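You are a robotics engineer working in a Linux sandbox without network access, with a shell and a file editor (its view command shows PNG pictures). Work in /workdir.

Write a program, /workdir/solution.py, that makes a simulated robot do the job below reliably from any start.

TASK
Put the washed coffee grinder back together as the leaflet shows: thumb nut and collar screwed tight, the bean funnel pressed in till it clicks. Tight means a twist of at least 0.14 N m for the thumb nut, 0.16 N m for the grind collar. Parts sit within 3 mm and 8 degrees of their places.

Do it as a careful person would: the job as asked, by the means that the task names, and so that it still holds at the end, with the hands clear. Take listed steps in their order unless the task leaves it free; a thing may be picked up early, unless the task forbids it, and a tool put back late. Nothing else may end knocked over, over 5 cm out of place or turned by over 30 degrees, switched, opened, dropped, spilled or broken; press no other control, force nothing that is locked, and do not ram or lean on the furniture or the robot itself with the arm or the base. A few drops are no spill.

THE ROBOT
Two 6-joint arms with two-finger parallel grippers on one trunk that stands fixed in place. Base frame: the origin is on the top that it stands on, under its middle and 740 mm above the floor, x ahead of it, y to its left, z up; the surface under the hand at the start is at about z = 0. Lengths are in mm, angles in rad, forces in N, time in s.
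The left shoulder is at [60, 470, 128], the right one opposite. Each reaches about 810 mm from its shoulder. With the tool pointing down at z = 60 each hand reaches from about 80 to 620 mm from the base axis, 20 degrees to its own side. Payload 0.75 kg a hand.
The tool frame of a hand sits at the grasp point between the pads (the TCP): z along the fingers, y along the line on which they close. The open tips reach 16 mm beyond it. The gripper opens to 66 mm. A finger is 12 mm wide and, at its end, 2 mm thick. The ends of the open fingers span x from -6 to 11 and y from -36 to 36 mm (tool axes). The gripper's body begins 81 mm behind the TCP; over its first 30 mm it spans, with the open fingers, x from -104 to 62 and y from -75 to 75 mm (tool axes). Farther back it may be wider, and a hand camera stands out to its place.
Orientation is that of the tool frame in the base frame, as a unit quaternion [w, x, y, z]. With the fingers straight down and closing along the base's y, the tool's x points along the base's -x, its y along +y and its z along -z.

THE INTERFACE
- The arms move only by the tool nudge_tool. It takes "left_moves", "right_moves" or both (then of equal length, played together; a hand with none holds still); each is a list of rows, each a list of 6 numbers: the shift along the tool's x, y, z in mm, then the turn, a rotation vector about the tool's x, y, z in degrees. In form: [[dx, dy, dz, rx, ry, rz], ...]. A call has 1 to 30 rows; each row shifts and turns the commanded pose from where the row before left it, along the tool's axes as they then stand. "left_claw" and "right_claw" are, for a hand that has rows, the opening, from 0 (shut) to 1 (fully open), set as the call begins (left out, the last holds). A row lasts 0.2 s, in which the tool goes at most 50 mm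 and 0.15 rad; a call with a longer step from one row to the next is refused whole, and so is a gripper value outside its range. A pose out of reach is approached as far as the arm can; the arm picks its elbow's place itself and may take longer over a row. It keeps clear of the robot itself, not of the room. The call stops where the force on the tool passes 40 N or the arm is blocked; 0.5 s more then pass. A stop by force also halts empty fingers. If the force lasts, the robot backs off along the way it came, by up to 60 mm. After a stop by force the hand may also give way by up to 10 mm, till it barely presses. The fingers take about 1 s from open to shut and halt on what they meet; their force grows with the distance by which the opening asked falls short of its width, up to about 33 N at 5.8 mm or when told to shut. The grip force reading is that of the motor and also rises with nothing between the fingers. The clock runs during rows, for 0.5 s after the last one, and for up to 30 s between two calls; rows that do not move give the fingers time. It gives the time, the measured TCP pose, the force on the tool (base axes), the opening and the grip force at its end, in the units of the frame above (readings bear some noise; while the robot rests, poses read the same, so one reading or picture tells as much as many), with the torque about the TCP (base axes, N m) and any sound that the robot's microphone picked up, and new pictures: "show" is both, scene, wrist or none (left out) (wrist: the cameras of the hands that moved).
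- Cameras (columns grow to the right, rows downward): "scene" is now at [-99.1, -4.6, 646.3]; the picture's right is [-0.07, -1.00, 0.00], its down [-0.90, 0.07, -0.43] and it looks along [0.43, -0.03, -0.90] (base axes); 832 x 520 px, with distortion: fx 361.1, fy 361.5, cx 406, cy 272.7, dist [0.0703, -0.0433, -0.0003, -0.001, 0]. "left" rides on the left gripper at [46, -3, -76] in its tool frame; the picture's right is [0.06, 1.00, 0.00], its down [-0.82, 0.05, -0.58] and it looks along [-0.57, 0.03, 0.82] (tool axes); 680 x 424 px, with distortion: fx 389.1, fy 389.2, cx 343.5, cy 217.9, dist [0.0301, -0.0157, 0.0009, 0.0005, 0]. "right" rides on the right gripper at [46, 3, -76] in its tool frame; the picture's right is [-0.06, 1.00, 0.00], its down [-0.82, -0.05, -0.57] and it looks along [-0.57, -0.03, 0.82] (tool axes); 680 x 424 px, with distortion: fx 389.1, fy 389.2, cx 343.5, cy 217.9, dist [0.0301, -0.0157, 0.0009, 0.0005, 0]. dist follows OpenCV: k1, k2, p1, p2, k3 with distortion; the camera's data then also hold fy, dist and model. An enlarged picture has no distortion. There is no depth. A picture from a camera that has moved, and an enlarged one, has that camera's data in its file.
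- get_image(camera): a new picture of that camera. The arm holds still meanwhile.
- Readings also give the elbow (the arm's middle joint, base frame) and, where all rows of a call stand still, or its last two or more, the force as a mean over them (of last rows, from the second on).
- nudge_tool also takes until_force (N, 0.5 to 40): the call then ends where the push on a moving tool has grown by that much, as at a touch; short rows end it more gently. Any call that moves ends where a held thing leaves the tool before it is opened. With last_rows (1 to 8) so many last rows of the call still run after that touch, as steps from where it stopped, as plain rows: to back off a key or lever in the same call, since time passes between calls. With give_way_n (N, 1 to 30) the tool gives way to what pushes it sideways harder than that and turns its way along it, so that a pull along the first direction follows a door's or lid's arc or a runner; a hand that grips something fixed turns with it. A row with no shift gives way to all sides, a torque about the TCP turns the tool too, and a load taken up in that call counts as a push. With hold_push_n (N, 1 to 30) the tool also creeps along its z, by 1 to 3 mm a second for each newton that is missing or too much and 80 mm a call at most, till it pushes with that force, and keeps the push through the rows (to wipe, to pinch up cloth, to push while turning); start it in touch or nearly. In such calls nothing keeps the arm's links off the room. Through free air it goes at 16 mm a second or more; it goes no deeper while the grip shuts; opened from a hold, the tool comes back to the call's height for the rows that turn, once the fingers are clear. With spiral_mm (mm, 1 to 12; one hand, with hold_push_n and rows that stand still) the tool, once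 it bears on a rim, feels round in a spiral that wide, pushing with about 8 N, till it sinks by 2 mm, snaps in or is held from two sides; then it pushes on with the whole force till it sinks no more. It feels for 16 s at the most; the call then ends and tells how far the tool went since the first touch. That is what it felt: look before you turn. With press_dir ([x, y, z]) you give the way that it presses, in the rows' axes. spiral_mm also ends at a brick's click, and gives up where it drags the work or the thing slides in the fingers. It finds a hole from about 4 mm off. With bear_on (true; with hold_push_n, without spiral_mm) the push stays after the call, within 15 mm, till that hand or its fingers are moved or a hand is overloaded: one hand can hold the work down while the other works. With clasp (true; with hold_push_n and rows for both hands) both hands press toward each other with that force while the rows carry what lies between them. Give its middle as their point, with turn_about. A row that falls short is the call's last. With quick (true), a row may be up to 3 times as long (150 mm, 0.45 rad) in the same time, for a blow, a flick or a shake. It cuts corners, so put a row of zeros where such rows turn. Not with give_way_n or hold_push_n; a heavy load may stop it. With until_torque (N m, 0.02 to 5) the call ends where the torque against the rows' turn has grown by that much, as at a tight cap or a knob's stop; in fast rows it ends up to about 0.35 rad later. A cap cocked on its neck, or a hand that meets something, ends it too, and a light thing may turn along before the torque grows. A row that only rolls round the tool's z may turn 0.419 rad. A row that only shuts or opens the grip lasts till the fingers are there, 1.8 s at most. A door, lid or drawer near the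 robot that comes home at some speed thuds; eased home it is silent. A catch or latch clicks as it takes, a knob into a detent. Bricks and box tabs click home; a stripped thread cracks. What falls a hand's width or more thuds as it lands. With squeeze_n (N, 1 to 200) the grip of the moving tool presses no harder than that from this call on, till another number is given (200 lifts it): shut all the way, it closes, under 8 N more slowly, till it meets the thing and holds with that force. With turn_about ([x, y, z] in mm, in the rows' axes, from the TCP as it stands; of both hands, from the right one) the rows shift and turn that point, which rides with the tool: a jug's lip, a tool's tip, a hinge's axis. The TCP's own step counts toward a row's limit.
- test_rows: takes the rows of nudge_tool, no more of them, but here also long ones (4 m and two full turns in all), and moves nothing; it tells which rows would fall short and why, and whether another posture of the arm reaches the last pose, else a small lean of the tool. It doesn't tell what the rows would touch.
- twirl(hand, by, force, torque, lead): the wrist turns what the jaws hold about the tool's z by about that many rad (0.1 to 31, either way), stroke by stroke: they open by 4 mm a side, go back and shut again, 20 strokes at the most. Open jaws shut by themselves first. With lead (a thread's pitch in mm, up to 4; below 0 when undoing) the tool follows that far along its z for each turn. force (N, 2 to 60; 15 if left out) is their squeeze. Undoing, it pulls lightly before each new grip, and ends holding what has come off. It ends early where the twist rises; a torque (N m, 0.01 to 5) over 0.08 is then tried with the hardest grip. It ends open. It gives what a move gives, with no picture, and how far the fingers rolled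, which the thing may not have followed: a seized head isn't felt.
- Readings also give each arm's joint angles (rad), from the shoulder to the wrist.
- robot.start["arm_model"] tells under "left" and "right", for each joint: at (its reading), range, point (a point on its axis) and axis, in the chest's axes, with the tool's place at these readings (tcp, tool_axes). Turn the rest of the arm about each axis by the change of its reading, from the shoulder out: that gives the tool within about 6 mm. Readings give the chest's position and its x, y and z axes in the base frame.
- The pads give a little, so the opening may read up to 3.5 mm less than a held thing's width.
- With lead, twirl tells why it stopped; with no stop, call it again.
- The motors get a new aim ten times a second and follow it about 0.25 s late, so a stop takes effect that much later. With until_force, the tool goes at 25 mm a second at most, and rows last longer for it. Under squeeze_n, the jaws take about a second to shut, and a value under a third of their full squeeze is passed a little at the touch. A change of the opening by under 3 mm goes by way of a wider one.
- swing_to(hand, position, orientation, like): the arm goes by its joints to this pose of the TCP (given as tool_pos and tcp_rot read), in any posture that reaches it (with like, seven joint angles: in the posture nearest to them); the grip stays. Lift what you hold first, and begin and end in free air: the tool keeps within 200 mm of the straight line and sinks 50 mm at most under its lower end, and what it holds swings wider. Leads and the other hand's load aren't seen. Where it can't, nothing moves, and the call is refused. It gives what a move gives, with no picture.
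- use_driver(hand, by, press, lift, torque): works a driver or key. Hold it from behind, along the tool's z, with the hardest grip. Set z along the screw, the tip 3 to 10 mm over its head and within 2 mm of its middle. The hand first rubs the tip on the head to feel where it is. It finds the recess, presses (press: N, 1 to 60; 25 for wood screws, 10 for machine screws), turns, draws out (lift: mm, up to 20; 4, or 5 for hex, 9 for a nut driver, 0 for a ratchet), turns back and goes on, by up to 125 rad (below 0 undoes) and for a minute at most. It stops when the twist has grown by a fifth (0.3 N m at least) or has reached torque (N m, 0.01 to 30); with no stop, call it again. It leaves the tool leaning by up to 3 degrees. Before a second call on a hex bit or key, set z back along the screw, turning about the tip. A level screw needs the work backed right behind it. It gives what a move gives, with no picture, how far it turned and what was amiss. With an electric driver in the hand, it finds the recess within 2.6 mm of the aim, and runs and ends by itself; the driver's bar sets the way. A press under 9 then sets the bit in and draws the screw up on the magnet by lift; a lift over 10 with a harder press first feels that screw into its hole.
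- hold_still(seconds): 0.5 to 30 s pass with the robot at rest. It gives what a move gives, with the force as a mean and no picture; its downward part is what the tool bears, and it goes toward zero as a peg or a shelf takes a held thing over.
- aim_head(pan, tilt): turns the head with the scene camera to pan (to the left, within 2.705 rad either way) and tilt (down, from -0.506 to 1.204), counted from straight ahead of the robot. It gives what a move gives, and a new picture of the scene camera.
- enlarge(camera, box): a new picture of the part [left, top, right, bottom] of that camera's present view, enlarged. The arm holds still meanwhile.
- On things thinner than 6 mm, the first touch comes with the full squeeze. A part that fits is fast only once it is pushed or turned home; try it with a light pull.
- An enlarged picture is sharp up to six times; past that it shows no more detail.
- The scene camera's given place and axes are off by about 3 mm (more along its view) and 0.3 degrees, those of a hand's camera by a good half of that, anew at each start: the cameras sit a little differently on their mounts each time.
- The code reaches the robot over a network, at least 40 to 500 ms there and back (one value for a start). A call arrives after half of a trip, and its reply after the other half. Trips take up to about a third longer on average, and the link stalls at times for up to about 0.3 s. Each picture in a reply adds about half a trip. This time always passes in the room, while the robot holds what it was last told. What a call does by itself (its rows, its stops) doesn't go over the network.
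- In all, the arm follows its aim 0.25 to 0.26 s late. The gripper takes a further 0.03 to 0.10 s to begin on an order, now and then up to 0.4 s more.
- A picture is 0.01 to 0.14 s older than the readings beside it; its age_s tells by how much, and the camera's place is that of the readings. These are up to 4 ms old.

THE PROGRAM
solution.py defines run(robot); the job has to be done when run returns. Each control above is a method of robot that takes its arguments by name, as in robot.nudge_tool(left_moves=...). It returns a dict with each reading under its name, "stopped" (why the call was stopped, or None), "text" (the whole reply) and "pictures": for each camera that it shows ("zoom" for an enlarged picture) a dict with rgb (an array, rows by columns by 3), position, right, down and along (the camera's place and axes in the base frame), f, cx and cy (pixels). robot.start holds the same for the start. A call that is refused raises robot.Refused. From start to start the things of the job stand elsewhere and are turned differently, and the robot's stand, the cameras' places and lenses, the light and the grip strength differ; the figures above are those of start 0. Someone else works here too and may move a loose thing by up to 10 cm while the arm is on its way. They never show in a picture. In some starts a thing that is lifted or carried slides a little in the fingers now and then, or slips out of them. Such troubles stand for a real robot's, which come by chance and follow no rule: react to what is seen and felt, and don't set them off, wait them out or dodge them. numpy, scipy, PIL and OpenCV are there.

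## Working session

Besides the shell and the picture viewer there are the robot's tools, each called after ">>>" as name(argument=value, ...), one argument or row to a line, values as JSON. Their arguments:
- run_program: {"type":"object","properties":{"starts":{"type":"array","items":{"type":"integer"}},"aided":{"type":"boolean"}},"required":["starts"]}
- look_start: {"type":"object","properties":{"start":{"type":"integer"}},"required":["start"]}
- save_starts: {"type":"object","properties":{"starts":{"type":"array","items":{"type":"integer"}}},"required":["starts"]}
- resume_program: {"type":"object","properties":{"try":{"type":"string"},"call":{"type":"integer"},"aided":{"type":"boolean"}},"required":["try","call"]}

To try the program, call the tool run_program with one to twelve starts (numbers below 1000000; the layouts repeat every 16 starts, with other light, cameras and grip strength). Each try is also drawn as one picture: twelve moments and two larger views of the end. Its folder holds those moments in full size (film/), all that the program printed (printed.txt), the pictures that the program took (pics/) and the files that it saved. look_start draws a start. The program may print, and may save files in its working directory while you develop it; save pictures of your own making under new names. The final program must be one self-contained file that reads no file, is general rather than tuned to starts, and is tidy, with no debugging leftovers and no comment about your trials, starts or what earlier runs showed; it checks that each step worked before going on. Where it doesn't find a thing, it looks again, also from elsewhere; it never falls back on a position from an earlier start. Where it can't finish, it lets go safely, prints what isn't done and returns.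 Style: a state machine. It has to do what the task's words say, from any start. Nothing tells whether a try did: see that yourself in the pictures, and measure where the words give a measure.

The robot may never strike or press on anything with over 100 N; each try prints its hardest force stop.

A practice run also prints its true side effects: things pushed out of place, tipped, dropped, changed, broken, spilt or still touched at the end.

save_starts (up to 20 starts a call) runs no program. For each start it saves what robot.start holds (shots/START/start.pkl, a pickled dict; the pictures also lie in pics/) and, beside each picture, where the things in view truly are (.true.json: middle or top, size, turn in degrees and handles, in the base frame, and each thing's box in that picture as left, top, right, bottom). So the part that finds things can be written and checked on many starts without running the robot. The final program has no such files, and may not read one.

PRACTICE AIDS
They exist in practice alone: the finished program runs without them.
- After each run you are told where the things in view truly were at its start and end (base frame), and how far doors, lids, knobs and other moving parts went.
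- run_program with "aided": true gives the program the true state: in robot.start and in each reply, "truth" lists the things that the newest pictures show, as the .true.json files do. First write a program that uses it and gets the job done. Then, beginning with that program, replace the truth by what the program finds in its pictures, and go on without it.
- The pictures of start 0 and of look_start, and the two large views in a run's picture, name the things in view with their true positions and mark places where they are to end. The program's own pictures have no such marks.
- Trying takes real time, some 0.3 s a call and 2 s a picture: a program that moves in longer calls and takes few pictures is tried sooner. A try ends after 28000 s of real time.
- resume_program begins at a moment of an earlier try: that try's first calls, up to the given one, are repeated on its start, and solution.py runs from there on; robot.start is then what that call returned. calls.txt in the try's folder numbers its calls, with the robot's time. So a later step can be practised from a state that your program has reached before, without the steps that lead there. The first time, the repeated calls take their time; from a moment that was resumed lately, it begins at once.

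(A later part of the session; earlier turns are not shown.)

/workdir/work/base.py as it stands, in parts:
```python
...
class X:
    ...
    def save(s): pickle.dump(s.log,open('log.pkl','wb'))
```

>>> run_program(
  starts=[148,149,150,151,152,153,154,155,156,157,158,159],
)

```text
start 148: the program ran to its end; ended at 1205 s after 640 calls; force stops 0; side effects: none; picture: runs/033_start148/film.png
truly, at the start (base frame, mm): dosing cup middle [454.0, -151.0, 31.0], turned 12.0 degrees; grounds chute middle [459.0, 175.0, 22.0], turned 152.0 degrees; sweeper wheel middle [495.0, 292.0, 5.0], turned -60.0 degrees; cone burr middle [175.0, 322.0, 11.0], turned -142.0 degrees; ring burr middle [213.0, 128.0, 12.0], turned 21.0 degrees; silicone seal middle [275.0, 384.0, 5.0], turned -28.0 degrees; finger guard middle [248.0, -295.0, 28.0], turned -84.0 degrees; funnel lid middle [366.0, -338.0, 16.0], turned -2.0 degrees; thumb nut middle [144.0, 219.0, 7.0], turned 26.0 degrees; grind collar middle [346.0, 279.0, 27.0], turned 100.0 degrees; bean funnel middle [327.0, -127.0, 40.0], turned -26.0 degrees; grinder body middle [375.0, 40.0, 99.0], turned -90.0 degrees
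truly, at the end (base frame, mm): dosing cup middle [313.0, 41.0, 47.0], turned 25.0 degrees; grounds chute middle [332.0, 40.0, 121.0], turned -90.0 degrees; ring burr middle [410.0, 40.0, 180.0], turned -90.0 degrees; silicone seal middle [410.0, 39.0, 200.0], turned -179.0 degrees; finger guard middle [410.0, 40.0, 252.0], turned -57.0 degrees; funnel lid middle [410.0, 40.0, 293.0], turned 55.0 degrees; thumb nut middle [410.0, 40.0, 193.0], turned 10.0 degrees; grind collar middle [410.0, 40.0, 188.0], turned 102.0 degrees; bean funnel middle [410.0, 40.0, 245.0], turned -7.0 degrees
The dosing cup is in place.
Trouble: the grounds chute is not where it was seen
Trouble: a part slipped out of the fingers
The grounds chute is in place.
The sweeper wheel is in place.
The cone burr is in place.
The thumb nut withstands 0.33 N m.
The thumb nut is in place.
The ring burr is in place.
The grind collar withstands 0.37 N m.
The grind collar is in place.
The silicone seal is in place.
The bean funnel is in place.
The finger guard is in place.
The funnel lid is in place.
The grinder is put together.

start 149: the program ran to its end; ended at 1049 s after 532 calls; force stops 0; side effects: none; picture: runs/033_start149/film.png
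truly, at the start (base frame, mm): dosing cup middle [237.0, -198.0, 31.0], turned 173.0 degrees; grounds chute middle [62.0, 93.0, 22.0], turned -110.0 degrees; sweeper wheel middle [386.0, 349.0, 5.0], turned 84.0 degrees; cone burr middle [231.0, 163.0, 11.0], turned -90.0 degrees; ring burr middle [273.0, 360.0, 12.0], turned -95.0 degrees; silicone seal middle [264.0, 436.0, 5.0], turned -64.0 degrees; finger guard middle [167.0, -294.0, 28.0], turned -40.0 degrees; funnel lid middle [413.0, -288.0, 16.0], turned 124.0 degrees; thumb nut middle [136.0, 358.0, 7.0], turned 17.0 degrees; grind collar middle [289.0, 241.0, 27.0], turned 92.0 degrees; bean funnel middle [358.0, -116.0, 40.0], turned -89.0 degrees; grinder body middle [275.0, 40.0, 99.0], turned -90.0 degrees; leaflet middle [533.0, 333.0, 133.0], turned -89.0 degrees
truly, at the end (base frame, mm): dosing cup middle [212.0, 40.0, 47.0], turned 128.0 degrees; grounds chute middle [232.0, 40.0, 121.0], turned -90.0 degrees; silicone seal middle [311.0, 39.0, 200.0], turned -121.0 degrees; finger guard middle [309.0, 40.0, 252.0], turned -13.0 degrees; funnel lid middle [309.0, 40.0, 293.0], turned 19.0 degrees; thumb nut middle [310.0, 40.0, 193.0], turned -74.0 degrees; grind collar middle [310.0, 40.0, 188.0], turned 77.0 degrees; bean funnel middle [310.0, 40.0, 245.0], turned -101.0 degrees; leaflet middle [533.0, 333.0, 133.0], turned -89.0 degrees
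The dosing cup is in place.
The grounds chute is in place.
The sweeper wheel is in place.
Trouble: a part slipped out of the fingers
The cone burr is in place.
The thumb nut withstands 0.30 N m.
The thumb nut is in place.
The ring burr is in place.
The grind collar withstands 0.36 N m.
The grind collar is in place.
The silicone seal is in place.
The bean funnel is in place.
The finger guard is in place.
The funnel lid is in place.
The grinder is put together.

start 150: the program ran to its end; ended at 1100 s after 591 calls; force stops 0; side effects: none; picture: runs/033_start150/film.png
truly, at the start (base frame, mm): dosing cup middle [209.0, -197.0, 31.0], turned -97.0 degrees; grounds chute middle [321.0, 90.0, 22.0], turned -80.0 degrees; sweeper wheel middle [213.0, -13.0, 5.0], turned 51.0 degrees; cone burr middle [474.0, 263.0, 11.0], turned -35.0 degrees; ring burr middle [454.0, 333.0, 12.0], turned 103.0 degrees; silicone seal middle [328.0, 206.0, 5.0], turned 16.0 degrees; finger guard middle [570.0, -214.0, 28.0], turned -172.0 degrees; funnel lid middle [447.0, -482.0, 16.0], turned 9.0 degrees; thumb nut middle [175.0, 252.0, 7.0], turned 102.0 degrees; grind collar middle [425.0, 74.0, 27.0], turned -33.0 degrees; bean funnel middle [338.0, -289.0, 40.0], turned -75.0 degrees; grinder body middle [375.0, -60.0, 99.0], turned -90.0 degrees
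truly, at the end (base frame, mm): dosing cup middle [312.0, -59.0, 47.0], turned -141.0 degrees; grounds chute middle [332.0, -60.0, 121.0], turned -90.0 degrees; ring burr middle [410.0, -60.0, 180.0], turned 90.0 degrees; silicone seal middle [410.0, -59.0, 200.0], turned -30.0 degrees; finger guard middle [409.0, -59.0, 252.0], turned -158.0 degrees; funnel lid middle [410.0, -60.0, 293.0], turned -82.0 degrees; thumb nut middle [410.0, -60.0, 193.0], turned 43.0 degrees; grind collar middle [410.0, -60.0, 188.0], turned 162.0 degrees; bean funnel middle [410.0, -60.0, 245.0], turned -63.0 degrees
The dosing cup is in place.
The grounds chute is in place.
The sweeper wheel is in place.
The cone burr is in place.
The thumb nut withstands 0.31 N m.
The thumb nut is in place.
The ring burr is in place.
The grind collar withstands 0.34 N m.
The grind collar is in place.
The silicone seal is in place.
The bean funnel is in place.
The finger guard is in place.
The funnel lid is in place.
The grinder is put together.

start 151: the program ran to its end; ended at 1535 s after 676 calls; force stops 0; side effects: none; picture: runs/033_start151/film.png
truly, at the start (base frame, mm): dosing cup middle [345.0, -241.0, 31.0], turned 33.0 degrees; grounds chute middle [473.0, 176.0, 22.0], turned 104.0 degrees; sweeper wheel middle [493.0, 303.0, 5.0], turned 122.0 degrees; cone burr middle [365.0, 178.0, 11.0], turned -77.0 degrees; ring burr middle [347.0, 86.0, 12.0], turned 33.0 degrees; silicone seal middle [269.0, 332.0, 5.0], turned 71.0 degrees; finger guard middle [200.0, -274.0, 28.0], turned -1.0 degrees; funnel lid middle [330.0, -505.0, 16.0], turned -86.0 degrees; thumb nut middle [395.0, 237.0, 7.0], turned -178.0 degrees; grind collar middle [134.0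, 64.0, 27.0], turned 64.0 degrees; bean funnel middle [486.0, -269.0, 40.0], turned -2.0 degrees; grinder body middle [375.0, -60.0, 99.0], turned -90.0 degrees
truly, at the end (base frame, mm): dosing cup middle [312.0, -59.0, 47.0], turned -14.0 degrees; grounds chute middle [332.0, -60.0, 121.0], turned -90.0 degrees; ring burr middle [409.0, -60.0, 180.0], turned 90.0 degrees; silicone seal middle [410.0, -61.0, 200.0], turned 10.0 degrees; finger guard middle [410.0, -61.0, 252.0], turned 120.0 degrees; funnel lid middle [410.0, -59.0, 293.0], turned 94.0 degrees; thumb nut middle [410.0, -60.0, 193.0], turned 86.0 degrees; grind collar middle [410.0, -60.0, 188.0], turned 82.0 degrees; bean funnel middle [410.0, -60.0, 245.0], turned 17.0 degrees
Trouble: a part slipped out of the fingers
The dosing cup is in place.
Trouble: the grounds chute is not where it was seen
The grounds chute is in place.
The sweeper wheel is in place.
The cone burr is in place.
The thumb nut withstands 0.31 N m.
The thumb nut is in place.
The ring burr is in place.
Trouble: the grind collar does not lie right in the hand
Trouble: a part slipped out of the fingers
The grind collar withstands 0.45 N m.
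The grind collar is in place.
The silicone seal is in place.
The bean funnel is in place.
The finger guard is in place.
The funnel lid is in place.
The grinder is put together.

start 152: the program ran to its end; ended at 1167 s after 583 calls; force stops 0; side effects: none; picture: runs/033_start152/film.png
truly, at the start (base frame, mm): dosing cup middle [613.0, -140.0, 31.0], turned 179.0 degrees; grounds chute middle [417.0, 69.0, 22.0], turned 146.0 degrees; sweeper wheel middle [460.0, 210.0, 5.0], turned -127.0 degrees; cone burr middle [189.0, 60.0, 11.0], turned 103.0 degrees; ring burr middle [234.0, 220.0, 12.0], turned 60.0 degrees; silicone seal middle [373.0, 353.0, 5.0], turned 51.0 degrees; finger guard middle [207.0, -270.0, 28.0], turned -78.0 degrees; funnel lid middle [470.0, -462.0, 16.0], turned -147.0 degrees; thumb nut middle [179.0, -27.0, 7.0], turned -162.0 degrees; grind collar middle [307.0, 74.0, 27.0], turned 160.0 degrees; bean funnel middle [441.0, -273.0, 40.0], turned 100.0 degrees; grinder body middle [375.0, -60.0, 99.0], turned -90.0 degrees; leaflet middle [625.0, 140.0, 133.0], turned -90.0 degrees
truly, at the end (base frame, mm): dosing cup middle [312.0, -61.0, 47.0], turned 164.0 degrees; grounds chute middle [332.0, -59.0, 121.0], turned -90.0 degrees; ring burr middle [411.0, -59.0, 180.0], turned 91.0 degrees; silicone seal middle [410.0, -59.0, 200.0], turned -25.0 degrees; finger guard middle [410.0, -60.0, 252.0], turned 147.0 degrees; funnel lid middle [409.0, -60.0, 293.0], turned 153.0 degrees; thumb nut middle [410.0, -60.0, 193.0], turned -178.0 degrees; grind collar middle [410.0, -60.0, 188.0], turned 99.0 degrees; bean funnel middle [410.0, -60.0, 245.0], turned 131.0 degrees
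The dosing cup is in place.
The grounds chute is in place.
The sweeper wheel is in place.
The cone burr is in place.
The thumb nut withstands 0.31 N m.
The thumb nut is in place.
The ring burr is in place.
The grind collar withstands 0.38 N m.
The grind collar is in place.
The silicone seal is in place.
The bean funnel is in place.
The finger guard is in place.
The funnel lid is in place.
The grinder is put together.

start 153: the program ran to its end; ended at 1006 s after 557 calls; force stops 0; side effects: none; picture: runs/033_start153/film.png
truly, at the start (base frame, mm): dosing cup middle [195.0, -129.0, 31.0], turned -169.0 degrees; grounds chute middle [181.0, 281.0, 22.0], turned 157.0 degrees; sweeper wheel middle [346.0, 352.0, 5.0], turned 40.0 degrees; cone burr middle [195.0, 390.0, 11.0], turned 105.0 degrees; ring burr middle [260.0, 436.0, 12.0], turned -147.0 degrees; silicone seal middle [272.0, 235.0, 5.0], turned -31.0 degrees; finger guard middle [326.0, -193.0, 28.0], turned -169.0 degrees; funnel lid middle [467.0, -346.0, 16.0], turned -175.0 degrees; thumb nut middle [369.0, 240.0, 7.0], turned 154.0 degrees; grind collar middle [434.0, 360.0, 27.0], turned 44.0 degrees; bean funnel middle [489.0, -75.0, 40.0], turned -13.0 degrees; grinder body middle [325.0, 90.0, 99.0], turned -90.0 degrees; leaflet middle [599.0, 390.0, 133.0], turned -90.0 degrees
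truly, at the end (base frame, mm): dosing cup middle [263.0, 90.0, 47.0], turned -110.0 degrees; grounds chute middle [282.0, 90.0, 121.0], turned -90.0 degrees; silicone seal middle [361.0, 90.0, 200.0], turned -59.0 degrees; finger guard middle [359.0, 89.0, 252.0], turned -138.0 degrees; funnel lid middle [359.0, 90.0, 293.0], turned -115.0 degrees; thumb nut middle [360.0, 90.0, 193.0], turned 113.0 degrees; grind collar middle [360.0, 90.0, 188.0], turned -1.0 degrees; bean funnel middle [360.0, 90.0, 245.0], turned 80.0 degrees; leaflet middle [599.0, 390.0, 133.0], turned -90.0 degrees
The dosing cup is in place.
The grounds chute is in place.
The sweeper wheel is in place.
Trouble: the arm was stopped
The cone burr is in place.
The thumb nut withstands 0.40 N m.
The thumb nut is in place.
The ring burr is in place.
The grind collar withstands 0.42 N m.
The grind collar is in place.
The silicone seal is in place.
The bean funnel is in place.
The finger guard is in place.
The funnel lid is in place.
The grinder is put together.

start 154: the program ran to its end; ended at 934 s after 534 calls; force stops 0; side effects: none; picture: runs/033_start154/film.png
truly, at the start (base frame, mm): dosing cup middle [268.0, -103.0, 31.0], turned 152.0 degrees; grounds chute middle [423.0, 232.0, 22.0], turned -26.0 degrees; sweeper wheel middle [437.0, 387.0, 5.0], turned 98.0 degrees; cone burr middle [60.0, 201.0, 11.0], turned -91.0 degrees; ring burr middle [345.0, 221.0, 12.0], turned 77.0 degrees; silicone seal middle [346.0, 365.0, 5.0], turned -52.0 degrees; finger guard middle [140.0, -208.0, 28.0], turned -23.0 degrees; funnel lid middle [379.0, -254.0, 16.0], turned -11.0 degrees; thumb nut middle [230.0, 320.0, 7.0], turned 69.0 degrees; grind collar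 middle [226.0, 226.0, 27.0], turned -144.0 degrees; bean funnel middle [562.0, -165.0, 40.0], turned 161.0 degrees; grinder body middle [325.0, 40.0, 99.0], turned -90.0 degrees; leaflet middle [584.0, 377.0, 133.0], turned -89.0 degrees
truly, at the end (base frame, mm): dosing cup middle [262.0, 40.0, 47.0], turned -133.0 degrees; grounds chute middle [282.0, 39.0, 121.0], turned -90.0 degrees; ring burr middle [360.0, 40.0, 180.0], turned 91.0 degrees; silicone seal middle [361.0, 40.0, 200.0], turned -67.0 degrees; finger guard middle [361.0, 40.0, 252.0], turned 7.0 degrees; funnel lid middle [359.0, 40.0, 293.0], turned 35.0 degrees; thumb nut middle [360.0, 40.0, 193.0], turned 69.0 degrees; grind collar middle [360.0, 40.0, 188.0], turned -144.0 degrees; bean funnel middle [360.0, 40.0, 245.0], turned 164.0 degrees; leaflet middle [584.0, 377.0, 133.0], turned -89.0 degrees
The dosing cup is in place.
The grounds chute is in place.
The sweeper wheel is in place.
The cone burr is in place.
The thumb nut withstands 0.30 N m.
The thumb nut is in place.
The ring burr is in place.
The grind collar withstands 0.41 N m.
The grind collar is in place.
The silicone seal is in place.
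The bean funnel is in place.
The finger guard is in place.
The funnel lid is in place.
The grinder is put together.

start 155: the program ran to its end; ended at 1103 s after 571 calls; force stops 0; side effects: none; picture: runs/033_start155/film.png
truly, at the start (base frame, mm): dosing cup middle [182.0, -301.0, 31.0], turned -69.0 degrees; grounds chute middle [347.0, 143.0, 22.0], turned -102.0 degrees; sweeper wheel middle [393.0, 76.0, 5.0], turned 109.0 degrees; cone burr middle [140.0, 340.0, 11.0], turned -36.0 degrees; ring burr middle [371.0, 350.0, 12.0], turned 76.0 degrees; silicone seal middle [288.0, 210.0, 5.0], turned 5.0 degrees; finger guard middle [220.0, -398.0, 28.0], turned 42.0 degrees; funnel lid middle [399.0, -406.0, 16.0], turned 117.0 degrees; thumb nut middle [20.0, 141.0, 7.0], turned 2.0 degrees; grind collar middle [189.0, 193.0, 27.0], turned 99.0 degrees; bean funnel middle [465.0, -225.0, 40.0], turned -85.0 degrees; grinder body middle [275.0, -60.0, 99.0], turned -90.0 degrees; leaflet middle [549.0, 240.0, 133.0], turned -90.0 degrees
truly, at the end (base frame, mm): dosing cup middle [213.0, -59.0, 47.0], turned -114.0 degrees; grounds chute middle [232.0, -59.0, 121.0], turned -90.0 degrees; ring burr middle [310.0, -60.0, 180.0], turned 90.0 degrees; silicone seal middle [311.0, -60.0, 200.0], turned 110.0 degrees; finger guard middle [309.0, -60.0, 252.0], turned 177.0 degrees; funnel lid middle [310.0, -60.0, 293.0], turned 128.0 degrees; thumb nut middle [310.0, -60.0, 193.0], turned -67.0 degrees; grind collar middle [310.0, -60.0, 188.0], turned 85.0 degrees; bean funnel middle [310.0, -60.0, 245.0], turned -86.0 degrees
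The dosing cup is in place.
The grounds chute is in place.
The sweeper wheel is in place.
The cone burr is in place.
The thumb nut withstands 0.29 N m.
The thumb nut is in place.
Trouble: the ring burr cannot be put in as it is held
The ring burr is in place.
The grind collar withstands 0.38 N m.
The grind collar is in place.
The silicone seal is in place.
The bean funnel is in place.
The finger guard is in place.
The funnel lid is in place.
The grinder is put together.

start 156: the program ran to its end; ended at 1130 s after 582 calls; force stops 0; side effects: none; picture: runs/033_start156/film.png
truly, at the start (base frame, mm): dosing cup middle [107.0, -126.0, 31.0], turned -102.0 degrees; grounds chute middle [360.0, 102.0, 22.0], turned -14.0 degrees; sweeper wheel middle [142.0, 58.0, 5.0], turned 159.0 degrees; cone burr middle [348.0, 335.0, 11.0], turned -151.0 degrees; ring burr middle [434.0, 131.0, 12.0], turned -144.0 degrees; silicone seal middle [153.0, 303.0, 5.0], turned 48.0 degrees; finger guard middle [266.0, -363.0, 28.0], turned 51.0 degrees; funnel lid middle [461.0, -258.0, 16.0], turned 133.0 degrees; thumb nut middle [282.0, 184.0, 7.0], turned 72.0 degrees; grind collar middle [424.0, 304.0, 27.0], turned 82.0 degrees; bean funnel middle [235.0, -213.0, 40.0], turned 108.0 degrees; grinder body middle [325.0, -60.0, 99.0], turned -90.0 degrees; leaflet middle [599.0, 240.0, 133.0], turned -90.0 degrees
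truly, at the end (base frame, mm): dosing cup middle [261.0, -61.0, 47.0], turned -27.0 degrees; grounds chute middle [282.0, -60.0, 121.0], turned -90.0 degrees; ring burr middle [360.0, -60.0, 180.0], turned 90.0 degrees; silicone seal middle [360.0, -60.0, 200.0], turned 21.0 degrees; finger guard middle [360.0, -60.0, 252.0], turned -39.0 degrees; funnel lid middle [360.0, -60.0, 293.0], turned 163.0 degrees; thumb nut middle [360.0, -60.0, 193.0], turned -173.0 degrees; grind collar middle [360.0, -60.0, 188.0], turned 22.0 degrees; bean funnel middle [360.0, -60.0, 245.0], turned 109.0 degrees
The dosing cup is in place.
The grounds chute is in place.
The sweeper wheel is in place.
The cone burr is in place.
The thumb nut withstands 0.37 N m.
The thumb nut is in place.
The ring burr is in place.
The grind collar withstands 0.41 N m.
The grind collar is in place.
The silicone seal is in place.
The bean funnel is in place.
The finger guard is in place.
The funnel lid is in place.
The grinder is put together.

start 157: the program ran to its end; ended at 1226 s after 631 calls; force stops 0; side effects: none; picture: runs/033_start157/film.png
truly, at the start (base frame, mm): dosing cup middle [277.0, -315.0, 31.0], turned -137.0 degrees; grounds chute middle [577.0, -21.0, 22.0], turned 171.0 degrees; sweeper wheel middle [138.0, -47.0, 5.0], turned 153.0 degrees; cone burr middle [491.0, 80.0, 11.0], turned 92.0 degrees; ring burr middle [377.0, 69.0, 12.0], turned 137.0 degrees; silicone seal middle [305.0, 167.0, 5.0], turned -24.0 degrees; finger guard middle [320.0, -219.0, 28.0], turned -4.0 degrees; funnel lid middle [448.0, -526.0, 16.0], turned -152.0 degrees; thumb nut middle [503.0, 276.0, 7.0], turned -140.0 degrees; grind collar middle [262.0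, 305.0, 27.0], turned 150.0 degrees; bean funnel middle [474.0, -293.0, 40.0], turned -20.0 degrees; grinder body middle [375.0, -60.0, 99.0], turned -90.0 degrees
truly, at the end (base frame, mm): dosing cup middle [313.0, -59.0, 47.0], turned -167.0 degrees; grounds chute middle [332.0, -60.0, 121.0], turned -90.0 degrees; ring burr middle [410.0, -60.0, 180.0], turned 90.0 degrees; silicone seal middle [409.0, -60.0, 200.0], turned -56.0 degrees; finger guard middle [411.0, -60.0, 252.0], turned -126.0 degrees; funnel lid middle [410.0, -59.0, 293.0], turned 133.0 degrees; thumb nut middle [410.0, -60.0, 193.0], turned 134.0 degrees; grind collar middle [410.0, -60.0, 188.0], turned 105.0 degrees; bean funnel middle [410.0, -60.0, 245.0], turned 20.0 degrees
The dosing cup is in place.
The grounds chute is in place.
The sweeper wheel is in place.
The cone burr is in place.
The thumb nut withstands 0.37 N m.
The thumb nut is in place.
The ring burr is in place.
The grind collar withstands 0.38 N m.
The grind collar is in place.
The silicone seal is in place.
The bean funnel is in place.
The finger guard is in place.
The funnel lid is in place.
The grinder is put together.

start 158: the program ran to its end; ended at 1117 s after 580 calls; force stops 0; side effects: none; picture: runs/033_start158/film.png
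truly, at the start (base frame, mm): dosing cup middle [170.0, -68.0, 31.0], turned 50.0 degrees; grounds chute middle [401.0, 447.0, 22.0], turned 90.0 degrees; sweeper wheel middle [442.0, 168.0, 5.0], turned -159.0 degrees; cone burr middle [207.0, 270.0, 11.0], turned -57.0 degrees; ring burr middle [291.0, 252.0, 12.0], turned 34.0 degrees; silicone seal middle [176.0, 346.0, 5.0], turned -139.0 degrees; finger guard middle [255.0, -227.0, 28.0], turned 151.0 degrees; funnel lid middle [483.0, -315.0, 16.0], turned 36.0 degrees; thumb nut middle [285.0, 184.0, 7.0], turned -116.0 degrees; grind collar middle [443.0, 261.0, 27.0], turned -169.0 degrees; bean funnel middle [535.0, -135.0, 40.0], turned 124.0 degrees; grinder body middle [375.0, 40.0, 99.0], turned -90.0 degrees
truly, at the end (base frame, mm): dosing cup middle [313.0, 39.0, 47.0], turned 111.0 degrees; grounds chute middle [332.0, 40.0, 121.0], turned -90.0 degrees; ring burr middle [411.0, 40.0, 180.0], turned -90.0 degrees; silicone seal middle [410.0, 39.0, 200.0], turned 115.0 degrees; finger guard middle [411.0, 40.0, 252.0], turned -149.0 degrees; funnel lid middle [410.0, 40.0, 293.0], turned 126.0 degrees; thumb nut middle [410.0, 40.0, 193.0], turned 159.0 degrees; grind collar middle [410.0, 40.0, 188.0], turned 161.0 degrees; bean funnel middle [410.0, 40.0, 245.0], turned -113.0 degrees
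The dosing cup is in place.
The grounds chute is in place.
The sweeper wheel is in place.
The cone burr is in place.
The thumb nut withstands 0.39 N m.
The thumb nut is in place.
The ring burr is in place.
The grind collar withstands 0.47 N m.
The grind collar is in place.
The silicone seal is in place.
The bean funnel is in place.
The finger guard is in place.
The funnel lid is in place.
The grinder is put together.

start 159: the program ran to its end; ended at 936 s after 478 calls; force stops 0; side effects: none; picture: runs/033_start159/film.png
truly, at the start (base frame, mm): dosing cup middle [153.0, -165.0, 31.0], turned -44.0 degrees; grounds chute middle [94.0, 197.0, 22.0], turned -108.0 degrees; sweeper wheel middle [278.0, 327.0, 5.0], turned 105.0 degrees; cone burr middle [258.0, 250.0, 11.0], turned 39.0 degrees; ring burr middle [313.0, 122.0, 12.0], turned -108.0 degrees; silicone seal middle [214.0, 118.0, 5.0], turned -73.0 degrees; finger guard middle [250.0, -319.0, 28.0], turned 170.0 degrees; funnel lid middle [431.0, -395.0, 16.0], turned 49.0 degrees; thumb nut middle [87.0, -62.0, 7.0], turned 105.0 degrees; grind collar middle [464.0, -57.0, 27.0], turned -84.0 degrees; bean funnel middle [440.0, -203.0, 40.0], turned 152.0 degrees; leaflet middle [522.0, 357.0, 133.0], turned -88.0 degrees; grinder body middle [275.0, -10.0, 99.0], turned -90.0 degrees
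truly, at the end (base frame, mm): dosing cup middle [212.0, -9.0, 47.0], turned -103.0 degrees; grounds chute middle [232.0, -11.0, 121.0], turned -90.0 degrees; sweeper wheel middle [310.0, -10.0, 160.0], turned 91.0 degrees; cone burr middle [310.0, -10.0, 175.0], turned -1.0 degrees; ring burr middle [310.0, -9.0, 180.0], turned -90.0 degrees; silicone seal middle [309.0, -9.0, 200.0], turned -81.0 degrees; finger guard middle [310.0, -11.0, 252.0], turned -39.0 degrees; funnel lid middle [310.0, -10.0, 293.0], turned -131.0 degrees; thumb nut middle [310.0, -10.0, 193.0], turned 60.0 degrees; grind collar middle [310.0, -10.0, 188.0], turned -158.0 degrees; bean funnel middle [310.0, -10.0, 245.0], turned 169.0 degrees; leaflet middle [522.0, 357.0, 133.0], turned -88.0 degrees
The dosing cup is in place.
The grounds chute is in place.
The sweeper wheel is in place.
The cone burr is in place.
The thumb nut withstands 0.35 N m.
The thumb nut is in place.
The ring burr is in place.
The grind collar withstands 0.31 N m.
The grind collar is in place.
The silicone seal is in place.
The bean funnel is in place.
The finger guard is in place.
The funnel lid is in place.
The grinder is put together.
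```

```bash
cd /workdir
cat > work/sheet.py <<'E'
import sys,glob,os
from PIL import Image,ImageDraw
run,lo,hi,out=sys.argv[1],int(sys.argv[2]),int(sys.argv[3]),sys.argv[4]
fs=[f for f in sorted(glob.glob('runs/%s/pics/*.png'%run)) if lo<=int(os.path.basename(f)[:3])<=hi and ('left' in f or 'right' in f)]
w,h,c=256,160,6
W=Image.new('RGB',(w*c,h*((len(fs)+c-1)//c)))
for k,f in enumerate(fs):
    i=Image.open(f).convert('RGB').resize((w,h));ImageDraw.Draw(i).text((3,3),os.path.basename(f)[:-4],fill=(0,0,255));W.paste(i,(w*(k%c),h*(k//c)))
W.save(out);print(len(fs))
E
python work/sheet.py 033_start153 100 420 work/s153.png; python work/sheet.py 033_start149 90 400 work/s149.png; grep aim_head runs/033_start{148,149,151,153,155}/calls.txt
```

```text
40
35
runs/033_start148/calls.txt:3 9.2 s aim_head
runs/033_start148/calls.txt:58 145.0 s aim_head
runs/033_start148/calls.txt:82 209.8 s aim_head
runs/033_start149/calls.txt:3 6.4 s aim_head
runs/033_start149/calls.txt:131 278.9 s aim_head
runs/033_start151/calls.txt:3 10.1 s aim_head
runs/033_start151/calls.txt:35 101.2 s aim_head
runs/033_start151/calls.txt:77 233.7 s aim_head
runs/033_start151/calls.txt:425 1007.9 s aim_head
runs/033_start153/calls.txt:3 5.5 s aim_head
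runs/033_start153/calls.txt:121 237.2 s aim_head
runs/033_start155/calls.txt:3 9.0 s aim_head
runs/033_start155/calls.txt:332 659.7 s aim_head
```

View /workdir/work/s153.png

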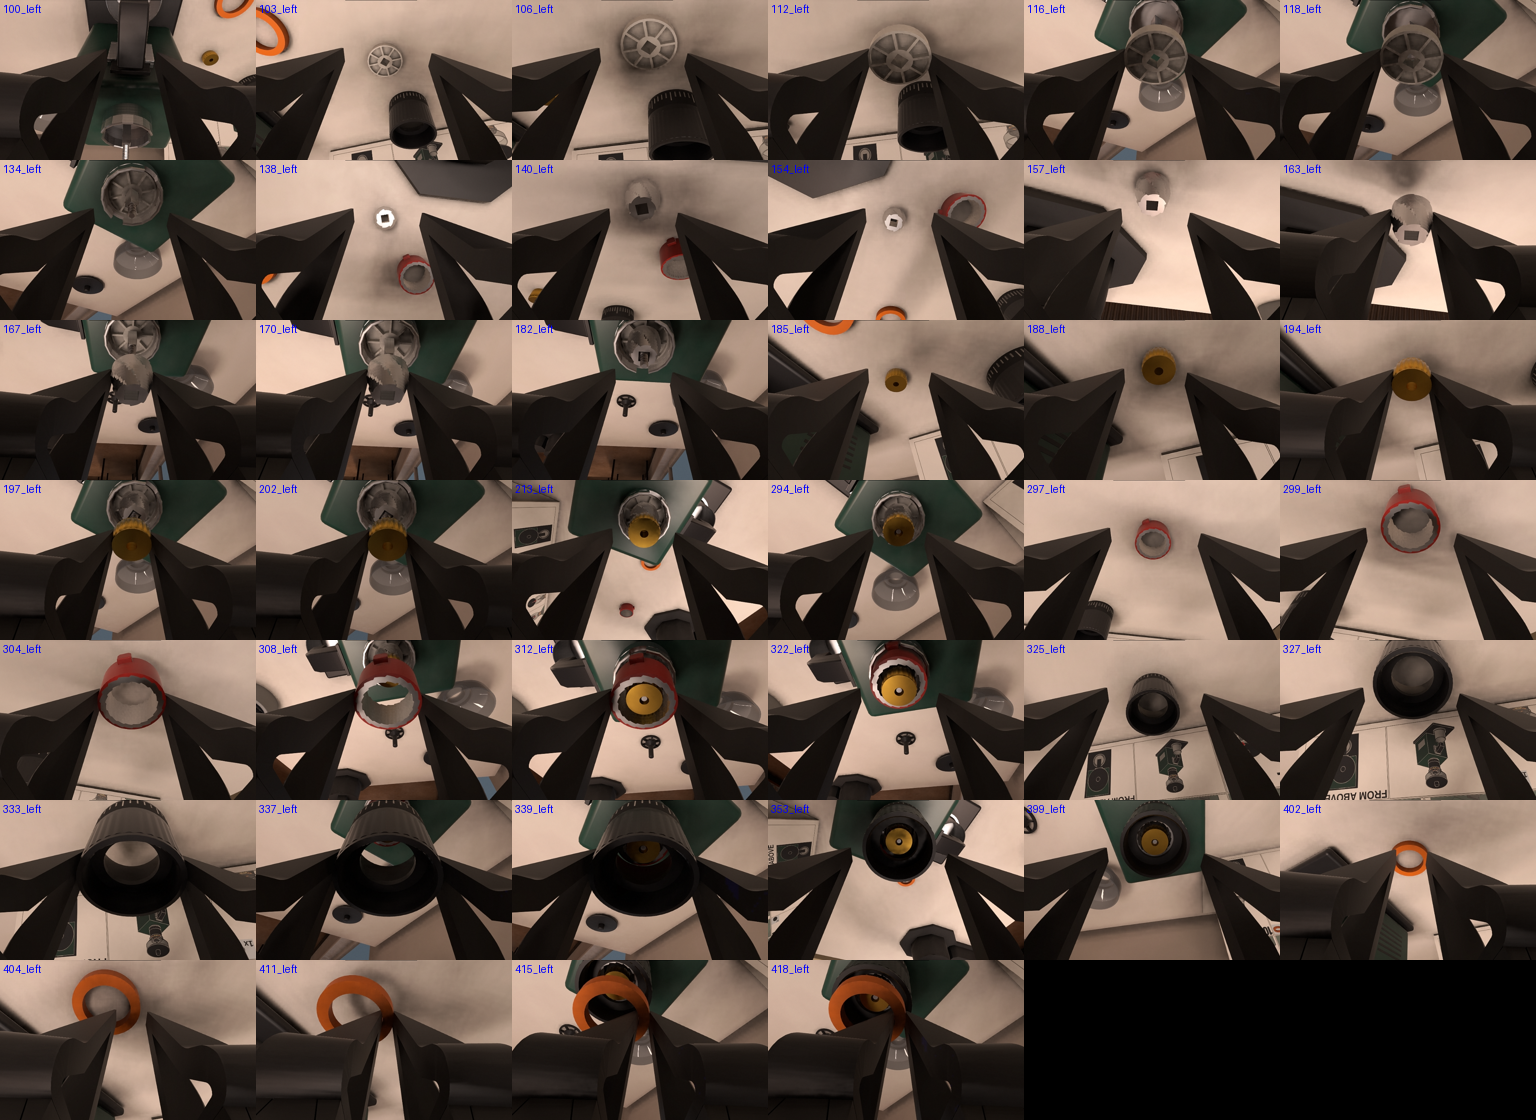

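View /workdir/work/s149.png

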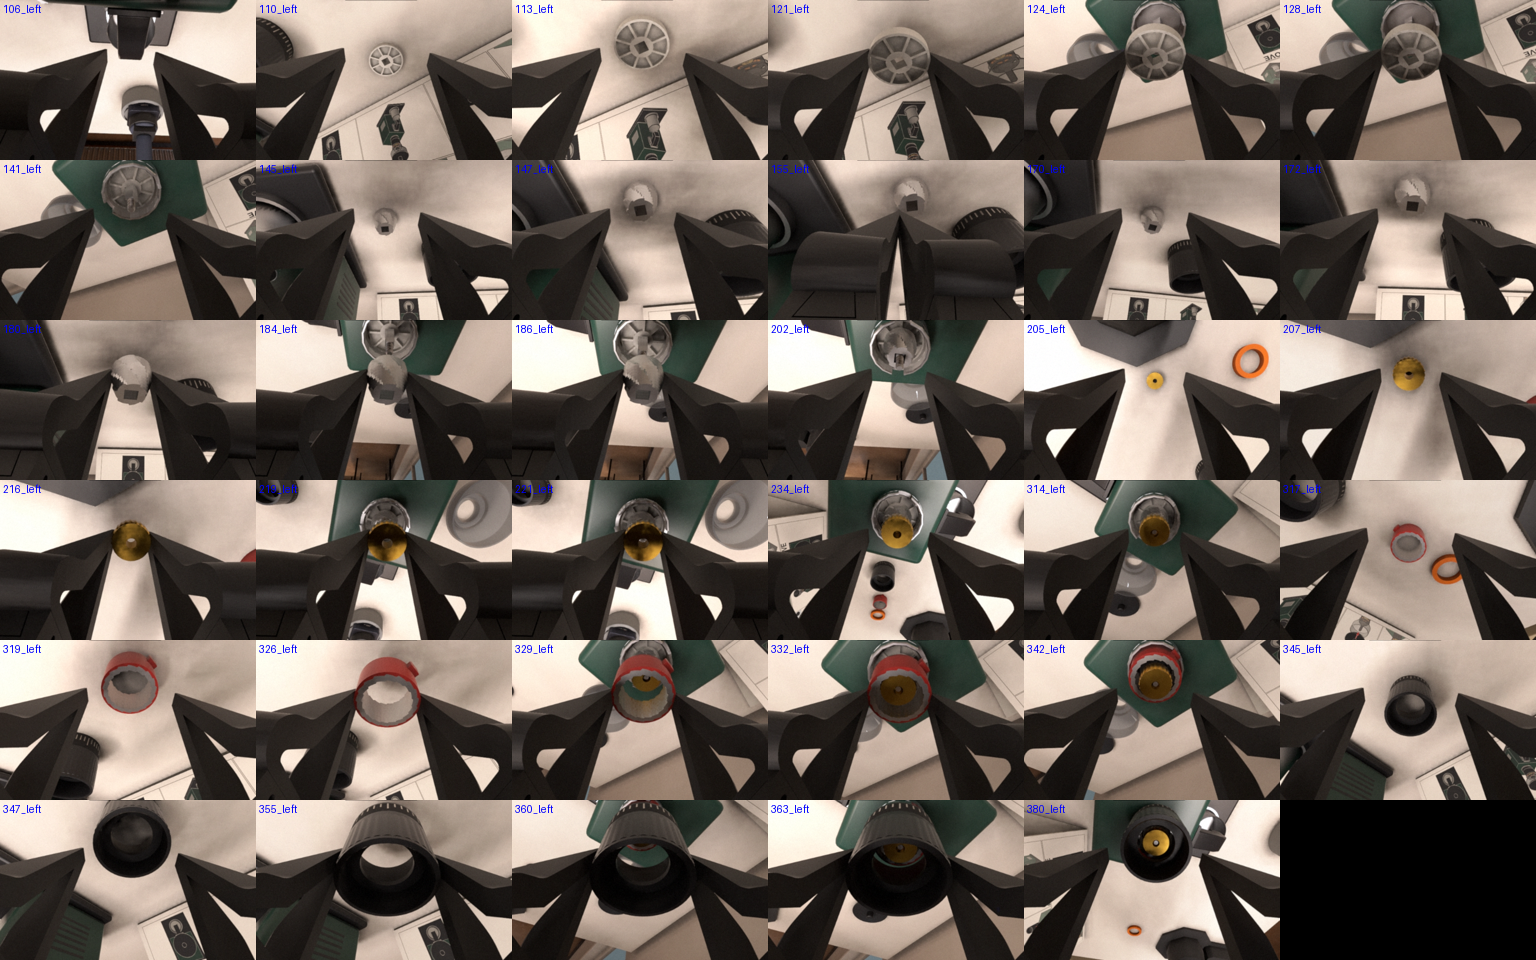

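View /workdir/runs/033_start151/film.png

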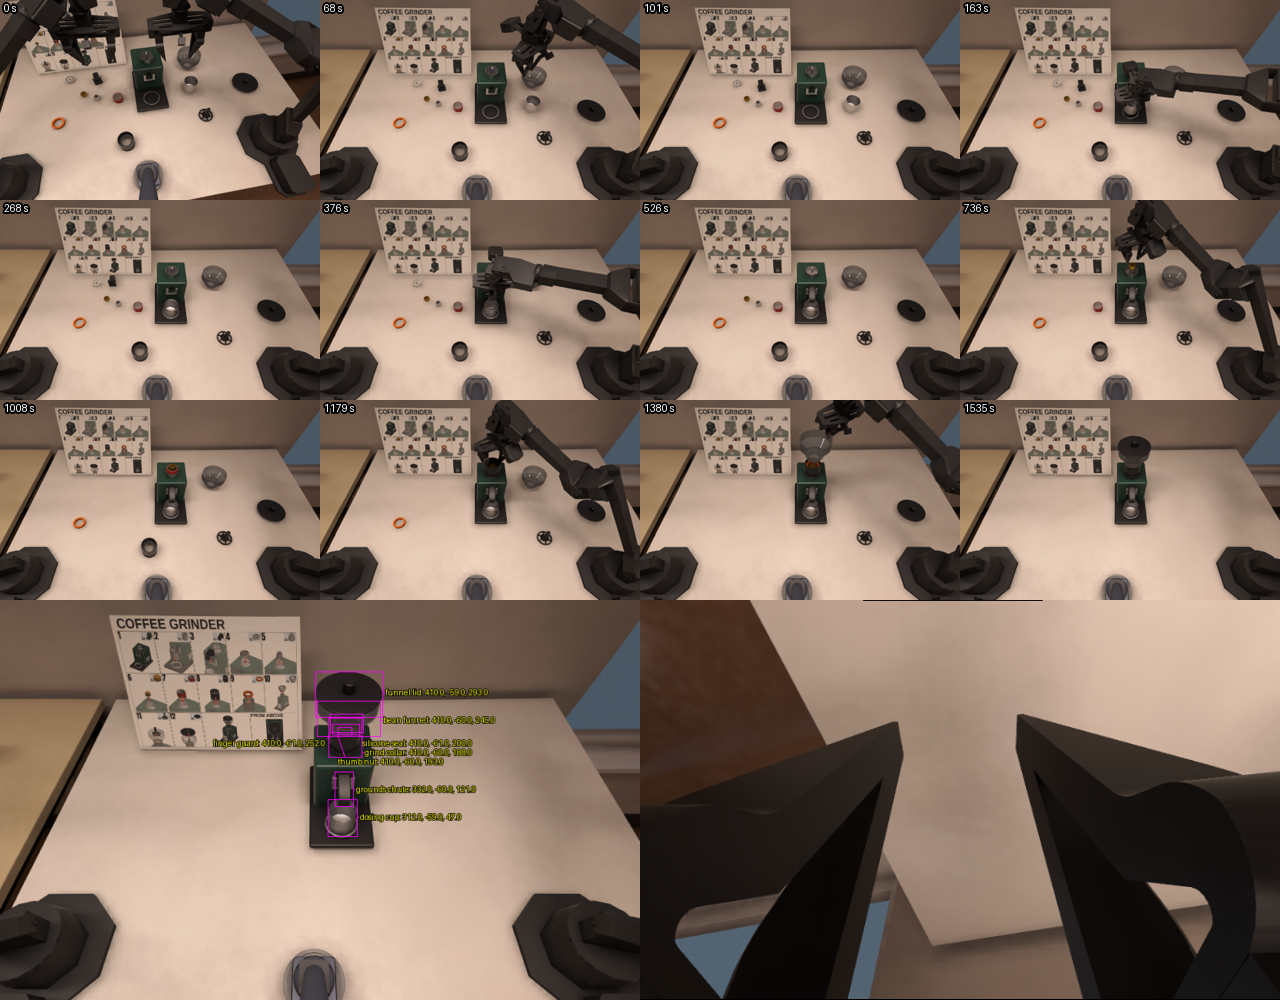

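```bash
cd /workdir && cmp solution.py runs/033_start159/solution.py && cmp solution.py runs/032_start136/solution.py && echo "solution.py is the tested file"; cat runs/03[23]_*/printed.txt | grep Trouble | sort | uniq -c; for p in "thumb nut" "grind collar"; do grep -h "$p withstands" runs/03[23]_*/printed.txt | awk '{print $5}' | sort -n | sed -n '1p;$p' | tr '\n' ' '; echo "$p"; done; grep -l "put together" runs/03[23]_*/printed.txt | wc -l
```

```text
solution.py is the tested file
      5 Trouble: a part slipped out of the fingers
      1 Trouble: the arm was stopped
      1 Trouble: the fingers were stopped
      1 Trouble: the grind collar does not lie right in the hand
      2 Trouble: the grounds chute is not where it was seen
      1 Trouble: the ring burr cannot be put in as it is held
0.28 0.42 thumb nut
0.31 0.47 grind collar
24
```

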